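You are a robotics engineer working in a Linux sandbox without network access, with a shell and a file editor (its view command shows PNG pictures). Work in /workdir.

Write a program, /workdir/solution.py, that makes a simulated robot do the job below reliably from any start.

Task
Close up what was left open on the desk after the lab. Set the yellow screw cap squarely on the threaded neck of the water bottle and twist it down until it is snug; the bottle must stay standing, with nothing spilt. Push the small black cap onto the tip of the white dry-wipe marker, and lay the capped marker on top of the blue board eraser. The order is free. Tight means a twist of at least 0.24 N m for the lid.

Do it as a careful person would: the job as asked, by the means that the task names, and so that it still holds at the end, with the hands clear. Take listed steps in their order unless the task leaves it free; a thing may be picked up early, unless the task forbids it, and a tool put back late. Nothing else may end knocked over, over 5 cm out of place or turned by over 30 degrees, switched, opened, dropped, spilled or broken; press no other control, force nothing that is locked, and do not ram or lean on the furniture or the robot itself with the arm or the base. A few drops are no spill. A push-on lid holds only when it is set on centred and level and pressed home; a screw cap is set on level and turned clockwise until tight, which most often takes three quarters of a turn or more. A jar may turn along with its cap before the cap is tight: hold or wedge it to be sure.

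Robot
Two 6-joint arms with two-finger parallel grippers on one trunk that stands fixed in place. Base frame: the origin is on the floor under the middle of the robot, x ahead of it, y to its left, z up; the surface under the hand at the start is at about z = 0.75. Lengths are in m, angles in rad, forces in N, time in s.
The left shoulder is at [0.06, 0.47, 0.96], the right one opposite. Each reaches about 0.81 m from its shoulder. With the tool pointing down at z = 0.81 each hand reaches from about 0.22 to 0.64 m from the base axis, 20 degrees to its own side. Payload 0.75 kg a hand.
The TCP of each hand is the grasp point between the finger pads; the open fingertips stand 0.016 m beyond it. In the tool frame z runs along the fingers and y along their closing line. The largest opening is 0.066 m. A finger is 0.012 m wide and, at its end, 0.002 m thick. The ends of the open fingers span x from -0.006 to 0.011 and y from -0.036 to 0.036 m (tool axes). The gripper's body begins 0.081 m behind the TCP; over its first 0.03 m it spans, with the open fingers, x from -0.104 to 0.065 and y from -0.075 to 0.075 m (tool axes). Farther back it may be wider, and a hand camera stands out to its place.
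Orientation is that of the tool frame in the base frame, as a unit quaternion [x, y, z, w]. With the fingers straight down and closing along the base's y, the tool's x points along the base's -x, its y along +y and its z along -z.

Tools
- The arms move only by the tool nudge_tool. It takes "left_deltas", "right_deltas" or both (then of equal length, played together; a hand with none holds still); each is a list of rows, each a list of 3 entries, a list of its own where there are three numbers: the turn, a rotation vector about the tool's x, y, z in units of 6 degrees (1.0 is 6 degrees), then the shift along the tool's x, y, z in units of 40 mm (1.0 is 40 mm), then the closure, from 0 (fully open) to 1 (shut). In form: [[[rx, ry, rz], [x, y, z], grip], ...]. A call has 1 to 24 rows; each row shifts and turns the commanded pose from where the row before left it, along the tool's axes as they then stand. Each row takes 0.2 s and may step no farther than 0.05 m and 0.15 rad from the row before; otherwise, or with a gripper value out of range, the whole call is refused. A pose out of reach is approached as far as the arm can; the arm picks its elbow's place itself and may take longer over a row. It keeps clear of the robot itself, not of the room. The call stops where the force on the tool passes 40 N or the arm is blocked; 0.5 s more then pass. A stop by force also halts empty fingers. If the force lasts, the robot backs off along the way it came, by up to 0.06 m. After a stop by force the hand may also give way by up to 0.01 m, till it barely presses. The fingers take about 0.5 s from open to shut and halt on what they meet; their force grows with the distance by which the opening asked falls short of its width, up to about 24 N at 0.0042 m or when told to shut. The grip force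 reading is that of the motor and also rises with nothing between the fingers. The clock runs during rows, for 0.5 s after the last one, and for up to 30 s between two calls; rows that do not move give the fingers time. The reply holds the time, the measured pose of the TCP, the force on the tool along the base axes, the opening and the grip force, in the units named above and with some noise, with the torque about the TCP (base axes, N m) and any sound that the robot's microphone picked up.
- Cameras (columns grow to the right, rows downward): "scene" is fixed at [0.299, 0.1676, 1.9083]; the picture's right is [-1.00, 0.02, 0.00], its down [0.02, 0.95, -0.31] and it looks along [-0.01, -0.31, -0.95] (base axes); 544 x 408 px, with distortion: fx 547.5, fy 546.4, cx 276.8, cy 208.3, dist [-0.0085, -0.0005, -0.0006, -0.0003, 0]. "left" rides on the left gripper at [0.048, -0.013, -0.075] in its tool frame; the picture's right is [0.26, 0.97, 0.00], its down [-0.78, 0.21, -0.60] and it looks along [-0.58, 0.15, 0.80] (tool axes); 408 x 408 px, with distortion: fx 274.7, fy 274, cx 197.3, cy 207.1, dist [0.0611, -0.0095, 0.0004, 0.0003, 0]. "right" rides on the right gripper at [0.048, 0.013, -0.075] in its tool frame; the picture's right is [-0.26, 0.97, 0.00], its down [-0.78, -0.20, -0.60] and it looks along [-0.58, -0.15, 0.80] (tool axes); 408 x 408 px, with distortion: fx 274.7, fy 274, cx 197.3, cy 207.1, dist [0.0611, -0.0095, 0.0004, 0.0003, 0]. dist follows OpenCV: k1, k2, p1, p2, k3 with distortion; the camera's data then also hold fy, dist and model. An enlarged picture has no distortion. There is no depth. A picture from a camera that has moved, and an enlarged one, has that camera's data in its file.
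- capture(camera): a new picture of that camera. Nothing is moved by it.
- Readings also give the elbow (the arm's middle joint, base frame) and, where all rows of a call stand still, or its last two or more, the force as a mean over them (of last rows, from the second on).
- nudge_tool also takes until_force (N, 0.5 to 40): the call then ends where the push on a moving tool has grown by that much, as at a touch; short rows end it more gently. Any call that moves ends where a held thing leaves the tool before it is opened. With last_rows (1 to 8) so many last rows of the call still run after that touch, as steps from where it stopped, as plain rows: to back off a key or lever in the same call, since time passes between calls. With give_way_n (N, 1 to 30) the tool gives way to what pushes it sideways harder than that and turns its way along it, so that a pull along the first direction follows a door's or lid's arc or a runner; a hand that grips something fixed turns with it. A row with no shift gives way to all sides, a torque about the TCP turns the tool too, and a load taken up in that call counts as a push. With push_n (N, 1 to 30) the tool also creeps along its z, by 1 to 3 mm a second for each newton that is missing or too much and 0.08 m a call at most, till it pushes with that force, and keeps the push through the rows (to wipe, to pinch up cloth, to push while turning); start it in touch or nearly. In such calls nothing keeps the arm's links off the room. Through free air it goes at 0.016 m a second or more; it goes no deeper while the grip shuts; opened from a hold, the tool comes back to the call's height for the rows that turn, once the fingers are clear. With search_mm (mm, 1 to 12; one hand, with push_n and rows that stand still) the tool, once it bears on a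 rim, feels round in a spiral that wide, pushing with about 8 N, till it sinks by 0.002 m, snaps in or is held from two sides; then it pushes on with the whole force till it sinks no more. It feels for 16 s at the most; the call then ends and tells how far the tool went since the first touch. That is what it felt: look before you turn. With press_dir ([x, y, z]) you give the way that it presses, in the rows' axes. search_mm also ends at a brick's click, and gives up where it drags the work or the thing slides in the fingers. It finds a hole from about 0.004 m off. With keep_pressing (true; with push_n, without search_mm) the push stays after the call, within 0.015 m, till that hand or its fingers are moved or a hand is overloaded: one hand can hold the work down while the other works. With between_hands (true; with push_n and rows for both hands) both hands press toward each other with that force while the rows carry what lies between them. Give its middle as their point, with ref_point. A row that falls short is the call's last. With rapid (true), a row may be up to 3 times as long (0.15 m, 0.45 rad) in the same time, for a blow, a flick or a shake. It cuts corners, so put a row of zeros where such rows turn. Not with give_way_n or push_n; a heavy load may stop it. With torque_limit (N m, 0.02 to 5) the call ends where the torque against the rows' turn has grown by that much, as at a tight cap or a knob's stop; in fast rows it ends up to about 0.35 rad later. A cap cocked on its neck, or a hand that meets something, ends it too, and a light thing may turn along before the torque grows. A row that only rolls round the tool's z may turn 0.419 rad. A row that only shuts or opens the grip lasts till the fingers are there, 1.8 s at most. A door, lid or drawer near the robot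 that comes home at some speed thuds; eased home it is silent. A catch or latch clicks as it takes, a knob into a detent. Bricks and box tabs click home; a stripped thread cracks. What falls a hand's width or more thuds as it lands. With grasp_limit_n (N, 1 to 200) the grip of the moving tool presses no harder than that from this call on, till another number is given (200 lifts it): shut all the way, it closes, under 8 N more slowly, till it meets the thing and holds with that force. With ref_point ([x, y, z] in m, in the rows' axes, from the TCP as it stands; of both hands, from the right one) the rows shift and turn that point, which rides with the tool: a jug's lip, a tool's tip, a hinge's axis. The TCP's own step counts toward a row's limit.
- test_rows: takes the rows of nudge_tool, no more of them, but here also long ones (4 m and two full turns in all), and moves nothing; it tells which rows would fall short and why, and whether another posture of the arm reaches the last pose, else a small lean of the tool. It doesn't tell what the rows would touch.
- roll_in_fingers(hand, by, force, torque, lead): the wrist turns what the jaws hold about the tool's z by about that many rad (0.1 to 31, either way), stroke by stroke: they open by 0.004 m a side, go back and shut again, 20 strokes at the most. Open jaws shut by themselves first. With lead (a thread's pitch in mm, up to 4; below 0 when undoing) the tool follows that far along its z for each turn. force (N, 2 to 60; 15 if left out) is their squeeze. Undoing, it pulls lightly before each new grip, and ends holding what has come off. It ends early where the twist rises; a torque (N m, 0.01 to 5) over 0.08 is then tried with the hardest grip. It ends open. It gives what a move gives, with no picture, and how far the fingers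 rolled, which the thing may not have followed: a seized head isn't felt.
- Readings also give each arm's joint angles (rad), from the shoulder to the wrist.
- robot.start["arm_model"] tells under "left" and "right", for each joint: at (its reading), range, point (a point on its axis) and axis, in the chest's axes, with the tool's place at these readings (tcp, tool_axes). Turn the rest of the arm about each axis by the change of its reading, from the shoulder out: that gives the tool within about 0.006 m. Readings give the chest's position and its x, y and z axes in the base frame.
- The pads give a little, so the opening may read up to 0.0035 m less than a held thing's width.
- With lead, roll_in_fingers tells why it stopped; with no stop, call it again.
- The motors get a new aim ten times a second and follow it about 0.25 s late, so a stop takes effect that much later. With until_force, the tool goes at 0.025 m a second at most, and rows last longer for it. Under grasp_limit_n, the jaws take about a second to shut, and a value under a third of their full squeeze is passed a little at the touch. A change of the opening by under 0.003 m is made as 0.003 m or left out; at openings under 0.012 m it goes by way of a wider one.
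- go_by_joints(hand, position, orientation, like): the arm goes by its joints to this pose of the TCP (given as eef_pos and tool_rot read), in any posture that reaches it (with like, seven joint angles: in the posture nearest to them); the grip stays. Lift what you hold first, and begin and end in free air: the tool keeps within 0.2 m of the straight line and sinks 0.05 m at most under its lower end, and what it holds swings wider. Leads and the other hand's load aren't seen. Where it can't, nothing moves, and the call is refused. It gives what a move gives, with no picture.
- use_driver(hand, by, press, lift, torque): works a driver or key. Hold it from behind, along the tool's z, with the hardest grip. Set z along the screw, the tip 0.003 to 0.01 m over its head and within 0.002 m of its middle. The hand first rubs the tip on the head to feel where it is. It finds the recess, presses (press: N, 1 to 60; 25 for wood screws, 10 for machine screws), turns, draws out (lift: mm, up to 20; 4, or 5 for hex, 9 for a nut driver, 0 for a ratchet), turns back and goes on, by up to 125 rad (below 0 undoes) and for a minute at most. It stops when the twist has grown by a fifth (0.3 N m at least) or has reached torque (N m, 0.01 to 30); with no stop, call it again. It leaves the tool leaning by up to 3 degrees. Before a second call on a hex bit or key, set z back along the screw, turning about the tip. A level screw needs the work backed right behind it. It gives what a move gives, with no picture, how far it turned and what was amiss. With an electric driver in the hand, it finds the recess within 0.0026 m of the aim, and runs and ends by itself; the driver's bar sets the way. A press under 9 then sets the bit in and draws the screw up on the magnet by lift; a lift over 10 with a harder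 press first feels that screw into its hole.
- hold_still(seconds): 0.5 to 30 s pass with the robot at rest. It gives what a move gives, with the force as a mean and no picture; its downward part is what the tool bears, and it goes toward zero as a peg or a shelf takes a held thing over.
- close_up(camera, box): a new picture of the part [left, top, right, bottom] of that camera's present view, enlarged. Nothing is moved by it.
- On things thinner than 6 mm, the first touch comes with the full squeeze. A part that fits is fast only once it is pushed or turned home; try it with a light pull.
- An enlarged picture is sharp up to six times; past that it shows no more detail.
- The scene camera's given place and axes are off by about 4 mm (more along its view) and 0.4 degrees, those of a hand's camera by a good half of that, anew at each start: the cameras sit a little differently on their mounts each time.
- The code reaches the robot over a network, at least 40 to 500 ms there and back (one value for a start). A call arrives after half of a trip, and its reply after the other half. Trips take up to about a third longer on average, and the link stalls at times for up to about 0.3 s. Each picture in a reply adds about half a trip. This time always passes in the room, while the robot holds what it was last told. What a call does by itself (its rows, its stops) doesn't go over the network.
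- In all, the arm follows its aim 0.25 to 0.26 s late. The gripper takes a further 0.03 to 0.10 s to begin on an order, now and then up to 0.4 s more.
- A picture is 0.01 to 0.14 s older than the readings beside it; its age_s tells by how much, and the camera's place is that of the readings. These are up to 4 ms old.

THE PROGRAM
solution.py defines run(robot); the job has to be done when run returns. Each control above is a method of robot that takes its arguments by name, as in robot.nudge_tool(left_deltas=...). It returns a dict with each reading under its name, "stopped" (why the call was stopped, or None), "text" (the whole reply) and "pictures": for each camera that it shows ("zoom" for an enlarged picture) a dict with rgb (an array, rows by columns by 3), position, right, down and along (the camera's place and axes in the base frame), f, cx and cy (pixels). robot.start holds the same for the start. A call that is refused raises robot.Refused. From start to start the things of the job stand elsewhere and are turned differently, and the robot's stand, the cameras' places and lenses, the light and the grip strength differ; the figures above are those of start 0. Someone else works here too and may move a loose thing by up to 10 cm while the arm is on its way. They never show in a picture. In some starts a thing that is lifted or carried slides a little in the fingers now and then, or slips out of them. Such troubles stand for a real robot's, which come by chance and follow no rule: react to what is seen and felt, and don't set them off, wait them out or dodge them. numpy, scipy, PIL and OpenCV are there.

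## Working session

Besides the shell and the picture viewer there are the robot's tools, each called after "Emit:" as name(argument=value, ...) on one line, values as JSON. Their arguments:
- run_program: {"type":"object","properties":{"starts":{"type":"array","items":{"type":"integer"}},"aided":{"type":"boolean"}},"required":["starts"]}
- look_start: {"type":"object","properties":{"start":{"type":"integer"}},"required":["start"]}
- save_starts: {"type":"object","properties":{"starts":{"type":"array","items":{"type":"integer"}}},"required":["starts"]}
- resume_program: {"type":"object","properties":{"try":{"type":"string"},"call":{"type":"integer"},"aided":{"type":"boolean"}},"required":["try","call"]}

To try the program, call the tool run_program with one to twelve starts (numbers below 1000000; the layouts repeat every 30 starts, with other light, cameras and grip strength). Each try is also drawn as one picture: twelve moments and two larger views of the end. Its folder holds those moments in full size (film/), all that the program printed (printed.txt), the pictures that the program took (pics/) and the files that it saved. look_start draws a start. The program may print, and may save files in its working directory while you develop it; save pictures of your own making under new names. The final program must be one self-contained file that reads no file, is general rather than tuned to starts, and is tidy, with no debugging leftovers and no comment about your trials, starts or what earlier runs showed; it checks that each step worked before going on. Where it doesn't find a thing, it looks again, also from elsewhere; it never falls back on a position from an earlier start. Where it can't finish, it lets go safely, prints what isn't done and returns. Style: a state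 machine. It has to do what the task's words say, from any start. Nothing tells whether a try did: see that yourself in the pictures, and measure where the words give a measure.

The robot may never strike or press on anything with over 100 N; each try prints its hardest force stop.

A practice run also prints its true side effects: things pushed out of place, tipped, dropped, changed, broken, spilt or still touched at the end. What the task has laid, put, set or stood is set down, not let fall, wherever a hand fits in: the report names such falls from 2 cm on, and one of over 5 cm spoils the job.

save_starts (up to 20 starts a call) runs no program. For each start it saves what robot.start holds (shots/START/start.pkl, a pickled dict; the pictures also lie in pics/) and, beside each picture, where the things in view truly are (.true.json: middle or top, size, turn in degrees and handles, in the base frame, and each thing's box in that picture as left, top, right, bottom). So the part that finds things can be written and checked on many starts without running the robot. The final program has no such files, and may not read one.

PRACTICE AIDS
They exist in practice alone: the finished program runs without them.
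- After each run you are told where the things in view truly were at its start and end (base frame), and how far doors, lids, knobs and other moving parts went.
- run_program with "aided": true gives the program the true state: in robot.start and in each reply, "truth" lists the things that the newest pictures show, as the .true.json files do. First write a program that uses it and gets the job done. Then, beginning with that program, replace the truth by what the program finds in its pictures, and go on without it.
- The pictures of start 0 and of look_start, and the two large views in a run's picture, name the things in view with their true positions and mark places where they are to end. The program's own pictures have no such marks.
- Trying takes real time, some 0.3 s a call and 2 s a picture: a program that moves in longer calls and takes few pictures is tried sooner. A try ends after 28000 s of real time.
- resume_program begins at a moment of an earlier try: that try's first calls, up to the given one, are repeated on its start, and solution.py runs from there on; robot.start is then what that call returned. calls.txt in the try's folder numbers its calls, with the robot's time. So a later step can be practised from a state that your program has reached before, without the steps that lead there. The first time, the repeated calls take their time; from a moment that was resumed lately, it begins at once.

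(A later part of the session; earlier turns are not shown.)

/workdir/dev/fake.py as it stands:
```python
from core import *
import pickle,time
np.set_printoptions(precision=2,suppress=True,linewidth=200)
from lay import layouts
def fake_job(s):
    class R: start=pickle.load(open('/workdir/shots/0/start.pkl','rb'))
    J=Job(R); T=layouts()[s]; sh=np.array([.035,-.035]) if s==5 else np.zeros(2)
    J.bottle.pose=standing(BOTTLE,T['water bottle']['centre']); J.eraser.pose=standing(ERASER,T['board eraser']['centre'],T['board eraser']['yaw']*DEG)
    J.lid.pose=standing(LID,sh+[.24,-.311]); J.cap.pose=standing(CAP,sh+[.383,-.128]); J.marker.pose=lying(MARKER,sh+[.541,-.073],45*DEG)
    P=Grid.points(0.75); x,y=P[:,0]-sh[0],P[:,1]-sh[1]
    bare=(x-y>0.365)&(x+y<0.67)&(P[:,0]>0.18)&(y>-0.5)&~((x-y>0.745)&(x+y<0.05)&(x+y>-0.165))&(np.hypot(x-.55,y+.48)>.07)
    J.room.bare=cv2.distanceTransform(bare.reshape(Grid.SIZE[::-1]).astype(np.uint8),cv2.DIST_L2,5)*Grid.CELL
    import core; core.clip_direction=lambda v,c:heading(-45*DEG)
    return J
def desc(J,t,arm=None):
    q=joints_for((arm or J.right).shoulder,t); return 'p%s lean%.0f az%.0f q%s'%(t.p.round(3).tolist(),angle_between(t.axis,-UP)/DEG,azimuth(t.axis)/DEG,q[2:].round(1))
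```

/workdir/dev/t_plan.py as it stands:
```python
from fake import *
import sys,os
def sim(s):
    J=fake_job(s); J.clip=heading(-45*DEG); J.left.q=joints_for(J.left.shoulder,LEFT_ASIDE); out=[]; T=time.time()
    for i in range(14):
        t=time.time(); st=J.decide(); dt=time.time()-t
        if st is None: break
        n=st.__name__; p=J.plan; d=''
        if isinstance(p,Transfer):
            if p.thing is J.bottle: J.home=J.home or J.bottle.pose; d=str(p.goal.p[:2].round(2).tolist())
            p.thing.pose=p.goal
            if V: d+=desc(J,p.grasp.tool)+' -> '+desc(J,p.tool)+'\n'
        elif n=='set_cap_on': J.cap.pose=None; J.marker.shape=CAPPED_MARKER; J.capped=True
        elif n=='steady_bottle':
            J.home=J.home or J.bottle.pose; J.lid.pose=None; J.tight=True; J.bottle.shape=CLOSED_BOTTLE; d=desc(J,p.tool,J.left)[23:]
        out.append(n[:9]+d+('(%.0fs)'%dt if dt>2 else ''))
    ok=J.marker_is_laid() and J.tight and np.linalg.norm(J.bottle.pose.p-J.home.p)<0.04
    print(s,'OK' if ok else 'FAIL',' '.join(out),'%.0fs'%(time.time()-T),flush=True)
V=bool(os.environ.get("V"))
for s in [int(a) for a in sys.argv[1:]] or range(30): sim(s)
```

```bash
cd /workdir/dev; pgrep -af t_plan; sed -i 's/^V=len(sys.argv)>1/V=bool(os.environ.get("V"))/; s/^import sys$/import sys,os/' t_plan.py; for s in 21 22 23 24 25 26 27 28 29; do timeout 40 python3 t_plan.py $s || echo "$s timeout"; done
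```

```text
21 timeout
22 OK lay_down stand_up set_cap_o lay_down lay_on_er shift_bot[0.36, -0.11] steady_bolean82 az-90 q[ 1.5 -2.1  0.8 -0.7] shift_bot[0.3, -0.35] 1s
23 OK lay_down stand_up set_cap_o lay_down lay_on_er shift_bot[0.35, -0.11] steady_bolean82 az-90 q[ 1.5 -2.2  0.8 -0.7] shift_bot[0.32, -0.33] 1s
24 OK lay_down stand_up set_cap_o lay_down lay_on_er shift_bot[0.38, -0.14] steady_bolean82 az-90 q[ 1.2 -2.1  0.8 -0.8] shift_bot[0.45, -0.29] 1s
25 OK lay_down stand_up set_cap_o lay_down lay_on_er shift_bot[0.38, -0.14] steady_bolean82 az-90 q[ 1.2 -2.1  0.8 -0.8] shift_bot[0.3, -0.36] 1s
26 OK shift_bot[0.48, -0.29] lay_down stand_up set_cap_o lay_down lay_on_er shift_bot[0.38, -0.14] steady_bolean82 az-90 q[ 1.2 -2.1  0.8 -0.8] shift_bot[0.45, -0.25] 2s
27 timeout
28 OK lay_down stand_up set_cap_o lay_down lay_on_er shift_bot[0.4, -0.14] steady_bo lean82 az-90 q[ 1.2 -2.   0.8 -0.9] shift_bot[0.25, -0.42] 1s
29 OK lay_down stand_up set_cap_o lay_down lay_on_er shift_bot[0.38, -0.13] steady_bolean82 az-90 q[ 1.3 -2.1  0.8 -0.8] shift_bot[0.36, -0.32] 1s
```

```bash
cd /workdir; ls; ls src dev; wc -l src/*; cat dev/build.sh; cat src/a_geometry.py
```

```text
dev
pics
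runs
shots
solution.py
src
start0
dev:
D.npy
__pycache__
build.sh
core.py
dims.py
fake.py
fing0.py
fing1.py
fing2.py
fit0.py
fr.py
fr2.py
got.pkl
grip0.py
h.py
kin.py
lay.py
lib.py
look.py
m0.png
m12.png
m18.png
m24.png
m6.png
mont.py
o.png
o1.png
o2.png
ortho0.py
ov.py
plot.py
reg0.py
reg1.py
replay.py
t_bot.py
t_cov.py
t_det.py
t_dim.py
t_fit.py
t_fr.py
t_ik.py
t_k.py
t_lid.py
t_map.py
t_p2.py
t_plan.py
t_prof.py
t_prof2.py
t_prof3.py
t_prof4.py
t_q.py
t_sv.py
t_wall.py
t_y.py
tab.py
tab2.py
v_004_start3.pkl
v_004_start8.pkl
v_006_start0.pkl
v_010_start10.pkl
v_013_start11.pkl
v_013_start21.pkl
v_013_start22.pkl
v_013_start27.pkl
v_013_start28.pkl
v_013_start37.pkl
v_013_start4.pkl
v_013_start5.pkl
vis.py

src:
a_geometry.py
b_vision.py
c_arm.py
d_things.py
e_plan.py
f_job.py
g_states.py
  163 src/a_geometry.py
  360 src/b_vision.py
  312 src/c_arm.py
  226 src/d_things.py
  252 src/e_plan.py
  215 src/f_job.py
  233 src/g_states.py
 1761 total
#!/bin/bash
cat /workdir/src/[a-z]_*.py > /workdir/dev/core.py
import copy
from collections import namedtuple
from contextlib import contextmanager
from functools import lru_cache

import cv2
import numpy as np
from scipy.optimize import least_squares
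from scipy.spatial import cKDTree
from scipy.spatial.transform import Rotation

MM = 0.001
DEG = np.pi / 180
DESK_Z = 0.75
UP = np.array([0.0, 0.0, 1.0])


class Setback(Exception):
    """A step did not work; the state machine looks again and decides anew."""


# ------------------------------------------------------------------ geometry

def unit(v):
    return np.asarray(v, float) / np.linalg.norm(v)


def flat(v):
    return np.array([v[0], v[1], 0.0])


def heading(angle):
    return np.array([np.cos(angle), np.sin(angle), 0.0])


def azimuth(v):
    return float(np.arctan2(v[1], v[0]))


def wrap(angle):
    return (angle + np.pi) % (2 * np.pi) - np.pi


def angle_between(a, b):
    return float(np.arctan2(np.linalg.norm(np.cross(a, b)), np.dot(a, b)))


def rot_x(a):
    c, s = np.cos(a), np.sin(a)
    return np.array([[1, 0, 0], [0, c, -s], [0, s, c]])


def rot_y(a):
    c, s = np.cos(a), np.sin(a)
    return np.array([[c, 0, s], [0, 1, 0], [-s, 0, c]])


def rot_z(a):
    c, s = np.cos(a), np.sin(a)
    return np.array([[c, -s, 0], [s, c, 0], [0, 0, 1]])


def turn(vector):
    return cv2.Rodrigues(np.array(vector, float))[0]


def turn_of(matrix):
    return Rotation.from_matrix(matrix).as_rotvec()


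def swing(a, b):
    """The least turn that takes direction a to direction b."""
    axis = np.cross(a, b)
    if np.linalg.norm(axis) < 1e-9:
        axis = np.cross(a, np.eye(3)[np.argmin(np.abs(a))])
    return turn(unit(axis) * angle_between(a, b))


def pointing(yaw, lean=0.0, roll=0.0):
    """Tool axes: fingers down, the camera looking toward `yaw`, then leant that way and rolled."""
    return rot_z(yaw) @ rot_y(-lean) @ np.diag([-1.0, 1.0, -1.0]) @ rot_z(roll)


def frame(z, y):
    """Axes with this z, and a y as near to the given one as can be."""
    x = unit(np.cross(y, z))
    return np.array([x, np.cross(unit(z), x), unit(z)]).T


class Pose:
    def __init__(self, p=(0, 0, 0), R=np.eye(3)):
        self.p, self.R = np.array(p, float), np.array(R, float)

    def __matmul__(self, other):
        return Pose(self.p + self.R @ other.p, self.R @ other.R)

    def inverse(self):
        return Pose(-self.R.T @ self.p, self.R.T)

    def place(self, points):
        return np.asarray(points) @ self.R.T + self.p

    def local(self, points):
        return (np.asarray(points) - self.p) @ self.R

    def moved(self, shift, rotation=(0, 0, 0)):
        """Shifted, and turned about its own origin, along the outer frame's axes."""
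        return Pose(self.p + shift, turn(rotation) @ self.R)

    def gap_to(self, other):
        return np.r_[other.p - self.p, turn_of(other.R @ self.R.T)]

    def toward(self, other, share):
        gap = self.gap_to(other) * share
        return self.moved(gap[:3], gap[3:])

    @property
    def axis(self):
        return self.R[:, 2]


# ---------------------------------------------------------------- kinematics

UPPER_ARM = np.array([0.05955, 0.0, 0.3])
FOREARM, HAND = 0.3, 0.1998
JOINT_LOW = np.array([-3.05, -1.81, 0.04, -3.05, -1.83, -3.05])
JOINT_HIGH = np.array([3.05, 1.22, 3.10, 3.05, 2.19, 3.05])


def chain(shoulder, q):
    """The tool's pose, and a point on each joint's axis with that axis."""
    upper = rot_z(q[0]) @ rot_y(q[1])
    elbow = shoulder + upper @ UPPER_ARM
    fore = upper @ rot_y(q[2] - np.pi / 2)
    wrist = elbow + FOREARM * fore[:, 0]
    hand = fore @ rot_x(q[3]) @ rot_y(q[4])
    tool = Pose(wrist + HAND * hand[:, 0], hand @ rot_x(q[5]) @ rot_y(np.pi / 2))
    points = np.array([shoulder, shoulder, elbow, wrist, wrist, wrist])
    axes = np.array([UP, upper[:, 1], upper[:, 1], fore[:, 0], hand[:, 1], hand[:, 0]])
    return tool, points, axes


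def jacobian(shoulder, q):
    tool, points, axes = chain(shoulder, q)
    return np.hstack([np.cross(axes, tool.p - points), axes]).T


def joints_for(shoulder, tool):
    """Joint angles (elbow up, wrist bent forward) for a tool pose, or None where it is out of reach."""
    w = tool.p - HAND * tool.axis - shoulder
    upper, bend = np.linalg.norm(UPPER_ARM), np.arctan2(UPPER_ARM[0], UPPER_ARM[2])
    cosine = (w @ w - upper ** 2 - FOREARM ** 2) / (2 * upper * FOREARM)
    if abs(cosine) >= 1:
        return None
    elbow = np.arccos(cosine)
    lift = np.arctan2(np.hypot(w[0], w[1]), w[2]) - np.arctan2(
        FOREARM * np.sin(elbow), upper + FOREARM * cosine)
    arm = [azimuth(w), lift - bend, elbow + bend]
    m = (rot_z(arm[0]) @ rot_y(lift + elbow - np.pi / 2)).T @ tool.R @ rot_y(-np.pi / 2)
    return np.array(arm + [np.arctan2(m[1, 0], -m[2, 0]), np.arccos(np.clip(m[0, 0], -1, 1)),
                           np.arctan2(m[0, 1], m[0, 2])])
```

```bash
cd /workdir; cat src/b_vision.py src/c_arm.py
```

```text
# ------------------------------------------------------------------ pictures

class View:
    """An undistorted picture with the pose of its camera."""

    def __init__(self, picture):
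        self.K = np.array([[picture["f"], 0, picture["cx"]],
                           [0, picture.get("fy", picture["f"]), picture["cy"]], [0, 0, 1.0]])
        self.rgb = np.ascontiguousarray(picture["rgb"])
        self.size = self.rgb.shape[1::-1]
        if "dist" in picture:
            maps = cv2.initUndistortRectifyMap(self.K, np.array(picture["dist"], float), None,
                                               self.K, self.size, cv2.CV_32FC1)
            self.rgb = cv2.remap(self.rgb, *maps, cv2.INTER_CUBIC)
        axes = np.array([picture["right"], picture["down"], picture["along"]]).T
        self.pose = Pose(picture["position"], Rotation.from_matrix(axes).as_matrix())
        self.hidden = np.zeros(self.size[::-1], bool)
        wood = self.rgb[is_wood(self.rgb)]
        self.wood = np.median(wood, 0) if len(wood) > 500 else np.array([190.0, 145.0, 105.0])

    def project(self, points):
        d = self.pose.local(points) @ self.K.T
        return d[..., :2] / np.maximum(d[..., 2:], 1e-4)

    def rays(self, pixels):
        pixels = np.asarray(pixels, float)
        straight = np.concatenate([pixels, np.ones_like(pixels[..., :1])], -1)
        return straight @ np.linalg.inv(self.K).T @ self.pose.R.T

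    def on_level(self, pixels, z=DESK_Z):
        d = self.rays(pixels)
        return self.pose.p + d * (z - self.pose.p[2]) / np.minimum(d[..., 2:], -1e-6)

    def homography(self, z=DESK_Z):
        x, y, height = self.pose.p
        return self.K @ self.pose.R.T @ np.array([[1, 0, -x], [0, 1, -y], [0, 0, z - height]])

    def pixels(self):
        return np.stack(np.meshgrid(np.arange(self.size[0]), np.arange(self.size[1])), -1)

    def pixel_size(self, point):
        return self.pose.local(point)[2] / self.K[0, 0]

    def shows(self, points, margin=3):
        u = np.round(self.project(np.atleast_2d(points))).astype(int)
        inside = np.all((u >= margin) & (u < np.array(self.size) - margin), -1)
        inside[inside] = ~self.hidden[u[inside, 1], u[inside, 0]]
        return inside

    def hide(self, points, margin):
        """Marks the outline of a convex part as hiding what lies behind it."""
        points = points[self.pose.local(points)[:, 2] > 5 * MM]
        if len(points) >= 3:
            hull = cv2.convexHull(np.clip(self.project(points), -2e4, 2e4).astype(np.int32))
            mask = cv2.fillConvexPoly(np.zeros(self.hidden.shape, np.uint8), hull, 1)
            self.hidden = self.hidden | grow(mask, 2 * margin + 1)


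def shrink(mask, n):
    return cv2.erode(mask.astype(np.uint8), np.ones((n, n), np.uint8), borderValue=0) > 0


def grow(mask, n):
    return cv2.dilate(mask.astype(np.uint8), np.ones((n, n), np.uint8)) > 0


def blur(image, sigma, mask=None):
    if mask is None:
        return cv2.GaussianBlur(image, (0, 0), sigma)
    weight = mask.astype(np.float32)
    return blur(image * weight, sigma) / (blur(weight, sigma) + 1e-4)


def channels(rgb):
    return np.moveaxis(np.asarray(rgb, np.float32), -1, 0)


def is_wood(rgb):
    r, g, b = channels(blur(rgb, 1.0))
    return (r > 60) & (r - b > 0.13 * r) & (r > 1.04 * g) & (b > 0.3 * r)


def lightness(rgb):
    return np.log(np.maximum(np.asarray(rgb, np.float32) @ np.float32([0.2, 0.45, 0.35]), 0) + 10)


def grain(shade, mask):
    detail = blur(shade, 0.8, mask) - blur(shade, 4.0, mask)
    contrast = np.sqrt(blur(detail * detail, 12, mask) + 0.004 ** 2)
    return np.clip(detail / contrast, -2.5, 2.5) * mask


class DeskMap:
    """The desk top's wood grain seen from above. It tells where a hand camera truly is."""

    CELL, ORIGIN, SIZE = 0.5 * MM, np.array([0.05, -0.7]), (1800, 2000)

    def __init__(self):
        self.to_metres = np.array([[self.CELL, 0, self.ORIGIN[0]],
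                                   [0, self.CELL, self.ORIGIN[1]], [0, 0, 1]])
        self.shade = np.zeros(self.SIZE[::-1], np.float32)
        self.wood = np.zeros(self.SIZE[::-1], bool)

    def add(self, view):
        """Fills in the wood that this view shows and the map lacks."""
        warp = view.homography() @ self.to_metres
        rays = view.rays(view.pixels())
        sharp = (DESK_Z - view.pose.p[2]) / np.minimum(rays[..., 2], -1e-6) < 1.6 * MM * view.K[0, 0]
        usable = shrink(is_wood(view.rgb) & ~view.hidden & sharp, 5).astype(np.uint8)
        wood = cv2.warpPerspective(usable, warp, self.SIZE, flags=cv2.WARP_INVERSE_MAP) > 0
        shade = cv2.warpPerspective(lightness(view.rgb), warp, self.SIZE,
                                    flags=cv2.INTER_CUBIC | cv2.WARP_INVERSE_MAP)
        coarse = blur(shade[::4, ::4].copy(), 5, wood[::4, ::4])
        new = wood & ~self.wood
        self.shade[new] = (shade - cv2.resize(coarse, self.SIZE))[new]
        self.wood |= wood

    def expected(self, view):
        """The grain as this view should show it, and where it is known."""
        warp = view.homography() @ self.to_metres
        triple = np.array([[3, 0, 1], [0, 3, 1], [0, 0, 1.0]])
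        large = cv2.warpPerspective(self.shade, triple @ warp, (3 * view.size[0], 3 * view.size[1]))
        shade = cv2.resize(large, view.size, interpolation=cv2.INTER_AREA)
        known = cv2.warpPerspective(self.wood.astype(np.uint8), warp, view.size,
                                    flags=cv2.INTER_NEAREST) > 0
        rays = view.rays(view.pixels())
        known &= rays[..., 2] < -0.25 * np.linalg.norm(rays, axis=-1)
        return grain(shade, known), known

    def match_patches(self, view, seen, wood, reach, half=18, step=14):
        """Moves the view's pose to where most patches of grain agree; gives their number."""
        expected = np.pad(self.expected(view)[0], reach)
        cover = cv2.blur(wood.astype(np.float32), (2 * half + 1,) * 2)
        pairs = []
        for y in range(half, view.size[1] - half, step):
            for x in range(half, view.size[0] - half, step):
                if cover[y, x] < 0.85:
                    continue
                patch = seen[y - half:y + half + 1, x - half:x + half + 1]
                window = expected[y - half:y + half + 2 * reach + 1, x - half:x + half + 2 * reach + 1]
                score = cv2.matchTemplate(window, patch, cv2.TM_CCORR) / ((patch * patch).sum() + 1)
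                row, column = np.unravel_index(score.argmax(), score.shape)
                if score[row, column] > 0.35:
                    pairs.append((x, y, x + column - reach, y + row - reach))
        if len(pairs) < 12:
            return 0
        pairs = np.array(pairs, float)
        pixels, points = pairs[:, :2].copy(), view.on_level(pairs[:, 2:])
        found, _, _, agreeing = cv2.solvePnPRansac(
            points, pixels, view.K, None, iterationsCount=1500, reprojectionError=2.0,
            confidence=0.9999, flags=cv2.SOLVEPNP_AP3P)
        if not found or len(agreeing) < 10:
            return 0
        pixels, points, start = pixels[agreeing.ravel()], points[agreeing.ravel()], view.pose

        def misfit(x):
            view.pose = start.moved(x[:3], x[3:])
            return np.r_[(view.project(points) - pixels).ravel(), x[:3] / 0.01, x[3:] / 0.05]

        misfit(least_squares(misfit, np.zeros(6)).x)
        return len(agreeing)

    def align(self, view, seen, wood):
        """Polishes the view's pose pixel by pixel; gives its covariance, or None on a poor match."""
        local = view.rays(view.pixels()) @ view.pose.R
        seen_slope = np.gradient(seen)
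        for _ in range(6):
            expected, known = self.expected(view)
            use = shrink(known & wood, 3)
            if use.sum() < 5000:
                return None
            likeness = blur(expected * seen, 8, use) / np.sqrt(
                blur(expected ** 2, 8, use) * blur(seen ** 2, 8, use) + 1e-6)
            x, y = local[use, 0], local[use, 1]
            nearness = local[use] @ view.pose.R[2] / (DESK_Z - view.pose.p[2])
            zero = np.zeros_like(x)
            across = np.stack([nearness, zero, -x * nearness, -x * y, 1 + x * x, -y], -1)
            along = np.stack([zero, nearness, -y * nearness, -1 - y * y, x * y, x], -1)
            first, second = (view.K[0, 0] * (gx[use, None] * across + gy[use, None] * along)
                             for gy, gx in (np.gradient(expected), seen_slope))
            weight = np.clip(likeness[use, None], 0, 1) ** 3
            normal = (first * weight).T @ second
            normal = (normal + normal.T) / 2
            if np.linalg.eigvalsh(normal)[0] <= 0:
                return None
            step = np.linalg.solve(normal, ((first + second) / 2 * weight).T @ (seen - expected)[use])
            view.pose = view.pose.moved(view.pose.R @ step[:3], view.pose.R @ step[3:])
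            if np.abs(step).max() < 1e-4:
                break
        good = likeness[use] > 0.6
        if good.mean() < 0.45 or good.sum() < 4000:
            return None
        axes = np.kron(np.eye(2), view.pose.R)
        return 10 * axes @ np.linalg.inv(normal) @ axes.T

    def locate(self, view):
        """Corrects the view's pose in place; gives its covariance, or None and leaves the pose."""
        wood = shrink(is_wood(view.rgb) & ~view.hidden, 7)
        seen, guess = grain(lightness(view.rgb), wood), view.pose
        for reaches in ((6,), (45, 6)):
            if all(self.match_patches(view, seen, wood, reach) for reach in reaches):
                covariance = self.align(view, seen, wood)
                if covariance is not None:
                    return covariance
            view.pose = guess
        return None


# ----------------------------------------------------------- fitting outlines

def yellowness(rgb):
    r, g, b = channels(rgb)
    return (np.minimum(r, 1.25 * g) - b - 1.5 * np.maximum(r - 1.25 * g, 0)) / (r + b + 30)


def blueness(rgb):
    r, _, b = channels(rgb)
    return (b - r) / (r + b + 30)


def whiteness(rgb):
    r, _, b = channels(rgb)
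    return 0.5 * np.log(np.maximum(b, 0) + 10) - np.abs(r - b) / (r + b + 30) * 2


def blackness(rgb):
    return -0.5 * np.log(np.maximum(channels(rgb)[0], 0) + 15)


def ring(radius, z, n=48):
    a = np.linspace(0, 2 * np.pi, n, endpoint=False)
    return np.stack([radius * np.cos(a), radius * np.sin(a), np.full(n, z)], -1)


def turned(*profile):
    """Points on a round body about z, from (radius, z) pairs in millimetres."""
    return np.vstack([ring(r * MM, z * MM) for r, z in profile])


class Outline:
    """The outline of a convex body, where `score` falls by `least` or more; `keep` picks a part of it."""

    def __init__(self, body, score, least, keep=None):
        self.body, self.score, self.least, self.keep = body, score, least, keep

    def edges(self, view, pose):
        """Points of the body that lie on the edge in this view, with the edge's normals."""
        pixels = view.project(pose.place(self.body))
        order = cv2.convexHull(pixels.astype(np.float32), returnPoints=False).ravel()
        order = np.r_[order, order[0]]
        sides = np.diff(pixels[order], axis=0)
        lengths = np.linalg.norm(sides, axis=1) + 1e-9
        ends = np.cumsum(lengths)
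        at = np.linspace(0, ends[-1], int(np.clip(ends[-1] / 2.5, 24, 220)), endpoint=False)
        side = np.searchsorted(ends, at, side="right")
        share = (1 - (ends[side] - at) / lengths[side])[:, None]
        points = self.body[order[side]] * (1 - share) + self.body[order[side + 1]] * share
        normals = np.stack([sides[side, 1], -sides[side, 0]], -1) / lengths[side, None]
        outward = np.sum(normals * (pixels[order[side]] - pixels.mean(0)), 1) > 0
        kept = slice(None) if self.keep is None else self.keep(points, pose.local(view.pose.p))
        return points[kept], np.where(outward[:, None], normals, -normals)[kept]


class Border:
    """A line around a round body, across which `score` falls along z (`way` 1) or against it (-1)."""

    def __init__(self, radius, z, way, score, least):
        self.body, self.way, self.score, self.least = turned((radius, z)), way, score, least

    def edges(self, view, pose):
        eye = pose.local(view.pose.p) - self.body
        outward = self.body * [1, 1, 0] / self.body[0, 0]
        points = self.body[np.sum(eye * outward, 1) > 0.45 * np.linalg.norm(eye[:, :2], axis=1)]
        pixels, around, along = (view.project(pose.place(points + step))
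                                 for step in (0, 0.01 * np.cross(UP, points), self.way * 0.1 * MM * UP))
        normals = (around - pixels)[:, ::-1] * [1, -1]
        normals *= np.sign(np.sum(normals * (along - pixels), 1, keepdims=True))
        return points, normals / (np.linalg.norm(normals, axis=1, keepdims=True) + 1e-9)


def find_edges(view, pixels, normals, score, reach, least):
    """How far along each normal the score falls off; NaN where it shows no such edge."""
    steps = np.arange(-2 * reach - 7, 2 * reach + 8) / 2
    at = (pixels[:, None] + normals[:, None] * steps[:, None]).astype(np.float32)
    colours = cv2.remap(view.rgb.astype(np.float32), at[..., 0], at[..., 1], cv2.INTER_LINEAR)
    blocked = cv2.remap(view.hidden.astype(np.uint8), at[..., 0], at[..., 1], cv2.INTER_NEAREST,
                        borderValue=1)
    value = score(colours)
    fall = (value[:, 2:-12] + value[:, 4:-10] - value[:, 10:-4] - value[:, 12:-2]) / 2
    fall[grow_along(blocked, 9)[:, 7:-7]] = 0
    best = np.argmax(fall * np.exp(-0.5 * (steps[7:-7] / (1.2 * reach + 1)) ** 2), axis=1)
    rows = np.arange(len(best))
    window = colours[rows[:, None], best[:, None] + np.arange(1, 14)]
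    inner, outer = window[:, :2].mean(1), window[:, -2:].mean(1)
    contrast = inner - outer
    share = np.einsum("nkc,nc->nk", window - outer[:, None], contrast) / (
        np.sum(contrast ** 2, 1, keepdims=True) + 1)
    offset = steps[best + 7] + (np.clip(share, 0, 1).sum(1) - 6.5) / 2
    return np.where(fall[rows, best] > least, offset, np.nan)


def grow_along(mask, n):
    return cv2.dilate(mask.astype(np.uint8), np.ones((1, n), np.uint8)) > 0


class Fit:
    """A fitted pose, the share of the outline in sight, and the share of that which agreed."""

    def __init__(self, pose, in_sight=0.0, agreed=0.0):
        self.pose, self.in_sight, self.agreed = pose, in_sight, agreed

    def holds(self, in_sight=0.5, agreed=0.6):
        return self.in_sight >= in_sight and self.agreed >= agreed


def fit_outline(views, parts, pose_of, spread, search):
    """Fits the pose `pose_of(x)` so that the parts' edges lie on edges in the views.

    `spread` tells how far each x may be from zero and `search` how far, in metres, an edge may
    be from its place.
    """
    x = np.zeros(len(spread))
    for search_share in (1.0, 0.5, 0.25, 0.0, 0.0):
        pose, found, total, in_sight = pose_of(x), [], 0, 0
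        for view in views:
            if view.pose.local(pose.p)[2] < 0.02:
< truncated lines 327-372 >
...25, 25, -90, -66), (-35, 20, -25, 25, -130, -95),
                       (-104, -40, -25, 25, -135, -98), (-24, 24, -30, 30, -200, -130)]) * MM


def finger_shape(side, opening):
    """Points on one finger in the tool frame, from its sections (z, x from, x to, y from, y to)."""
    points = []
    for z in np.r_[-72, -59, -46, -34, -22, -10, -1, 8, 16] * MM:
        x0, x1, y0, y1 = (np.interp(z, FINGER[:, 0], FINGER[:, k]) for k in range(1, 5))
        points += [[x, side * (opening / 2 + y), z] for x in np.linspace(x0, x1, 4) for y in (y0, y1)]
    return np.array(points)


@lru_cache(maxsize=None)
def hand_shape(opening_mm):
    """Points on the hand; the room that each needs beside things, and above what it works on."""
    points = [finger_shape(side, opening_mm * MM) for side in (-1, 1)]
    for limits in HAND_BOXES.reshape(-1, 3, 2):
        steps = [np.linspace(low, high, int((high - low) / 0.016) + 2) for low, high in limits]
        grid = np.stack(np.meshgrid(*steps), -1).reshape(-1, 3)
        points.append(grid[np.any(np.isclose(grid, limits[:, 0]) | np.isclose(grid, limits[:, 1]), 1)])
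    points = np.vstack(points)
    height = FINGERTIP - points[:, 2]
    return points, np.interp(height, [0, 0.08], [3 * MM, 8 * MM]), np.interp(height, [0, 0.08], [MM, 8 * MM])


class ArmModel:
    """Learns from located pictures where the tool truly is for given joint readings.

    The unknowns are the frame's shift and turn, the joints' zero errors, their sag under the
    arm's weight, and a small error of the tool frame.
    """

    SPREAD = np.r_[[0.008] * 3, [0.008] * 3, [0.015] * 3, [0.04] * 3, 0.002, 0.002, 0.02, 0.02,
                   [0.001] * 3, [0.005] * 3]
    NOISE = np.diag(np.r_[[0.35 * MM] * 3, [0.1 * DEG] * 3] ** 2)

    def __init__(self, shoulder):
        self.shoulder = shoulder
        self.x, self.covariance = np.zeros(len(self.SPREAD)), np.diag(self.SPREAD ** 2)
        self.last_q, self.last_rest = np.zeros(6), np.zeros(6)

    def smooth(self, q, x):
        tool, points, axes = chain(self.shoulder, q)
        masses = np.array([(points[1] + points[2]) / 2, (points[2] + points[3]) / 2,
                           points[3] + 0.08 * tool.axis])
        true_q = q + x[6:12]
        for joint, first, give in zip((1, 2, 3, 4), (0, 1, 2, 2), x[12:16]):
            lever = (masses[first:] - points[joint]).sum(0)
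            true_q[joint] += give * 8.0 * (lever[0] * axes[joint, 1] - lever[1] * axes[joint, 0])
        pose = chain(self.shoulder, true_q)[0] @ Pose(x[16:19], turn(x[19:22]))
        middle, frame_turn = np.array([0.4, -0.2, DESK_Z]), turn(x[3:6])
        return Pose(middle + x[:3] + frame_turn @ (pose.p - middle), frame_turn @ pose.R)

    def tool(self, q):
        rest = self.last_rest * np.exp(-np.sum((q - self.last_q) ** 2) / 0.6 ** 2)
        return self.smooth(q, self.x).moved(rest[:3], rest[3:])

    def joints(self, tool):
        """The joint readings at which the tool truly stands at this pose, or None."""
        q = joints_for(self.shoulder, tool)
        if q is None:
            return None
        for _ in range(6):
            gap = self.tool(q).gap_to(tool)
            if np.abs(gap).max() < 1e-4:
                break
            q = q + damped_step(jacobian(self.shoulder, q), gap, 0.004)
        return q

    def learn(self, q, tool, covariance):
        """Takes in a measured tool pose, unless it contradicts all that is known."""
        expected = self.smooth(q, self.x)
        slopes = np.array([expected.gap_to(self.smooth(q, self.x + 1e-4 * e)) / 1e-4
                           for e in np.eye(len(self.x))]).T
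        spread = slopes @ self.covariance @ slopes.T + self.NOISE + covariance
        surprise = expected.gap_to(tool)
        if surprise @ np.linalg.solve(spread + 60 * self.NOISE, surprise) > 40:
            return False
        gain = self.covariance @ slopes.T @ np.linalg.inv(spread)
        self.x = self.x + gain @ surprise
        self.covariance = self.covariance - gain @ slopes @ self.covariance
        rest = self.smooth(q, self.x).gap_to(tool)
        self.last_q, self.last_rest = q, 4 * self.NOISE @ np.linalg.solve(4 * self.NOISE + covariance, rest)
        return True


def damped_step(slopes, gap, damping):
    weight = np.r_[1, 1, 1, 0.2, 0.2, 0.2]
    a = slopes * weight[:, None]
    return np.linalg.solve(a.T @ a + damping ** 2 * np.eye(6), a.T @ (gap * weight))


class Arm:
    """One arm, moved in true coordinates, with its joints' friction made up for."""

    LEAD = np.array([[-2, -33, -6, -1, -6, -4], [2, 3, 2, 4, 2, 3]]) * 1e-3
    STIFFNESS = np.array([100.0, 280.0, 240.0, 15.0, 37.0, 10.0])

    def __init__(self, robot, side, desk):
        self.robot, self.side, self.desk = robot, side, desk
        start, model = robot.start, robot.start["arm_model"][side]
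        self.shoulder = np.array(start["chest position"]).round(2) + model["point"][1]
        self.signs = np.ones(6) if model["axis"][0][2] > 0 else np.array([-1, 1, 1, -1, 1, -1.0])
        self.model = ArmModel(self.shoulder)
        self.camera = CAMERA_SEAT[side]
        self.lead = self.LEAD.copy()
        self.closure, self.seated, self.sightings = 0.0, False, []
        self.weight = 0.0
        self.read(start)
        self.command = self.q.copy()
        self.sent = chain(self.shoulder, self.q)[0]
        self.load = np.zeros(6)

    def read(self, reply):
        self.reply = reply
        degrees = np.round(np.array(reply[self.side + "_joint angles"])[[0, 1, 3, 4, 5, 6]] / DEG, 1)
        rough = degrees * DEG * self.signs
        self.measured = Pose(reply[self.side + "_eef_pos"],
                             Rotation.from_quat(reply[self.side + "_tool_rot"]).as_matrix())
        trust = np.r_[[6.0] * 3, [0.55] * 3]
        slopes = jacobian(self.shoulder, rough) * trust[:, None]
        gap = chain(self.shoulder, rough)[0].gap_to(self.measured) * trust
        self.q = rough + np.linalg.solve(slopes.T @ slopes + np.eye(6), slopes.T @ gap)
        self.opening = reply[self.side + "_width"]
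        self.force = np.array(reply[self.side + "_force"])
        self.twist = -np.dot(reply[self.side + "_wrist_torque"], self.measured.axis)

    @property
    def pose(self):
        return self.model.tool(self.q)

    def reset_command(self):
        self.command, self.sent, self.load = self.q.copy(), self.measured, np.zeros(6)

    def rows_to(self, commands):
        rows = []
        for q in commands:
            goal = chain(self.shoulder, q)[0]
            gap = self.sent.gap_to(goal)
            count = int(max(np.linalg.norm(gap[:3]) / 0.048, np.linalg.norm(gap[3:]) / 0.145)) + 1
            for left in range(count, 0, -1):
                following = self.sent.toward(goal, 1 / left)
                step = self.sent.inverse() @ following
                rows.append([(turn_of(step.R) / (6 * DEG)).tolist(), (step.p / 0.04).tolist(), self.closure])
                self.sent = following
            self.command = q
        return rows

    def still(self, count):
        return [[[0, 0, 0], [0, 0, 0], self.closure]] * count

    def play(self, rows, **options):
        for first in range(0, len(rows), 24):
            reply = self.robot.nudge_tool(**{self.side + "_deltas": rows[first:first + 24]}, **options)
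            self.read(reply)
            if reply["stopped"] or "out of reach" in reply["text"]:
                self.reset_command()
                raise Setback(f"the {self.side} arm was stopped: {reply['stopped'] or 'out of reach'}")

    def strain(self, q, push):
        """How far the joints give when the tool bears down with so many newtons."""
        return -jacobian(self.shoulder, q)[2] * (push - self.weight) / self.STIFFNESS

    def follow(self, path):
        """Moves through joint angles in free air, and learns the shoulder's friction on the way."""
        offset = np.clip(self.command - self.q - self.load, *self.lead)
        previous, commands = self.q, []
        for q in path:
            moves = np.abs(q - previous) > 1.5e-3
            offset = np.where(moves, np.where(q > previous, self.lead[1], self.lead[0]), offset)
            previous, self.load = np.where(moves, q, previous), self.strain(q, 0)
            commands.append(q + offset + self.load)
        last_step = path[-1][1] - (path[-2] if len(path) > 1 else self.q)[1]
        self.play(self.rows_to(commands) + self.still(1))
        if abs(last_step) > 4e-3 and not self.weight:
            way = int(last_step > 0)
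            seen = np.clip(self.command[1] - self.q[1] - self.LEAD[way, 1], -0.015, 0.015) + self.LEAD[way, 1]
            self.lead[way, 1] += 0.4 * (seen - self.lead[way, 1])

    def joints(self, tool):
        q = self.model.joints(tool)
        if q is None or np.any(q < JOINT_LOW + 0.02) or np.any(q > JOINT_HIGH - 0.02):
            raise Setback(f"the {self.side} arm cannot reach a pose")
        return q

    def move(self, goal, step=0.02):
        """Moves straight to a tool pose."""
        start = self.pose
        count = int(np.linalg.norm(start.gap_to(goal) * [1, 1, 1, 0.25, 0.25, 0.25]) / step) + 1
        self.follow([self.joints(start.toward(goal, (index + 1) / count)) for index in range(count)])

    def dip(self, depth):
        """Lowers the tool by the shoulder alone, which disturbs its place least."""
        command = self.command.copy()
        command[1] = self.q[1] - depth / jacobian(self.shoulder, self.q)[2, 1] + self.lead[1, 1] + self.load[1]
        self.play(self.rows_to([(self.command + command) / 2, command]) + self.still(1))

    def bear(self, goal, push):
        """Bears down with about so many newtons, at any height, and steers toward the rest of the goal."""
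        q = self.joints(goal.moved(UP * (self.pose.p[2] - goal.p[2])))
        load = self.strain(q, push)
        command = self.command + 0.6 * (q - self.q) + load - self.load
        command[1], command[5], self.load = self.q[1] + self.lead[1, 1] + load[1], q[5], load
        self.play(self.rows_to([(self.command + command) / 2, command]) + self.still(2))

    def settle(self, goal, within=0.6 * MM, loose=None, tries=12):
        """Trims the pose until it is within so much of the goal; along `loose` it may be farther off."""
        weight = np.diag([1, 1, 1, 0.07, 0.07, 0.07])
        if loose is not None:
            weight[:3, :3] -= 0.85 * np.outer(loose, loose)
        for attempt in range(tries):
            gap = weight @ self.pose.gap_to(goal)
            if np.linalg.norm(gap) < within * (1 + attempt / tries):
                return True
            slopes = weight @ jacobian(self.shoulder, self.q)
            offset = self.command[1] - self.q[1] - self.load[1]
            for reluctance in (0.02, 0.25):
                damping = np.diag([0.02, reluctance, 0.02, 0.01, 0.01, 0.01]) ** 2
                step = np.linalg.solve(slopes.T @ slopes + damping, slopes.T @ gap)
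                slack = self.lead[int(step[1] > 0), 1] - offset
                if abs(slack) < 0.015:
                    break
            else:
                step[1] = step[1] + slack / 0.7 if abs(step[1]) > 1.5e-3 else 0
            self.play(self.rows_to([self.command + 0.7 * step]) + self.still(1))
        return False

    def grip(self, opening, limit=200):
        closure = float(np.clip(1 - opening / FULL_OPENING, 0, 1))
        if closure != self.closure:
            self.closure = closure
            self.play(self.still(3), grasp_limit_n=limit)

    def picture(self, around=None, width=None):
        """A picture of this hand's camera, placed by the model; enlarged around a point if given."""
        whole = self.robot.start["pictures"][self.side]
        size = np.array(whole["rgb"].shape[1::-1])
        box, camera = np.r_[0, 0, size], self.pose @ self.camera
        if around is not None:
            x, y, z = camera.local(around)
            half = np.clip(whole["f"] * width / 2 / max(z, 0.02), size[0] / 12, size[0] / 2)
            middle = np.clip(np.array([x, y]) / max(z, 0.02) * whole["f"] + [whole["cx"], whole["cy"]],
                             half, size - half)
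            box = np.r_[middle - half, middle + half]
        view = View(self.robot.close_up(camera=self.side, box=[int(v) for v in box])["pictures"]["zoom"])
        view.pose = camera
        return view

    def hide_fingers(self, view):
        tool = view.pose @ self.camera.inverse()
        for side in (-1, 1):
            view.hide(tool.place(finger_shape(side, self.opening)), int(1 + view.K[0, 0] / 200))

    def look(self, around=None, width=None):
        """Takes a picture. A whole picture also finds the hand's true pose on the desk map."""
        view = self.picture(around, width)
        if around is None and not self.seated and self.opening > FULL_OPENING - MM:
            self.seat_camera(view)
        self.hide_fingers(view)
        if around is None:
            covariance = self.desk.locate(view)
            view.located = covariance is not None and self.take_in(self.q, view.pose, covariance)
            if view.located:
                self.sightings.append((self.q, view.pose, covariance))
            else:
                view.pose = self.pose @ self.camera
        return view

    def take_in(self, q, camera, covariance):
        tool = camera @ self.camera.inverse()
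        lever = np.eye(6)
        lever[:3, 3:] = np.cross(tool.p - camera.p, np.eye(3))
        return self.model.learn(q, tool, lever @ covariance @ lever.T)

    def seat_camera(self, view):
        """Finds how the camera truly sits on the hand, from the open fingertips in its picture."""
        view.pose = self.camera
        far = np.sign(-self.camera.p[1])
        parts = []
        for side, (inner, outer) in ((far, (-4.6, 13.9)), (-far, (-2.5, 14.9))):
            corners = [(-1.2, 16), (8.8, 16), (outer, 0), (inner, 0)]
            body = np.array([[x * MM, side * self.opening / 2, z * MM] for x, z in corners])
            parts.append(Outline(body, blackness, 0.12, lambda points, eye: points[:, 2] > 2 * MM))
        fit = fit_outline([view], parts, lambda x: Pose(x[:3], turn(x[3:])),
                          np.r_[[4 * MM] * 3, [0.1 * DEG] * 3], 7 * MM)
        if fit.holds(0.9, 0.85):
            self.camera, self.seated = fit.pose.inverse() @ self.camera, True
            self.model = ArmModel(self.shoulder)
            for sighting in self.sightings:
                self.take_in(*sighting)
        view.pose = self.pose @ self.camera

    def bulk(self, q, tool, opening):
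        """Points on the hand and forearm, with the room that each needs beside things and above the desk."""
        points, beside, above = hand_shape(round(opening / MM))
        elbow = self.shoulder + rot_z(q[0]) @ rot_y(q[1]) @ UPPER_ARM
        forearm = np.linspace(tool.p - HAND * tool.axis, elbow, 10)
        return np.vstack([tool.place(points), forearm]), np.r_[beside, [0.05] * 10], np.r_[above, [0.05] * 10]
```

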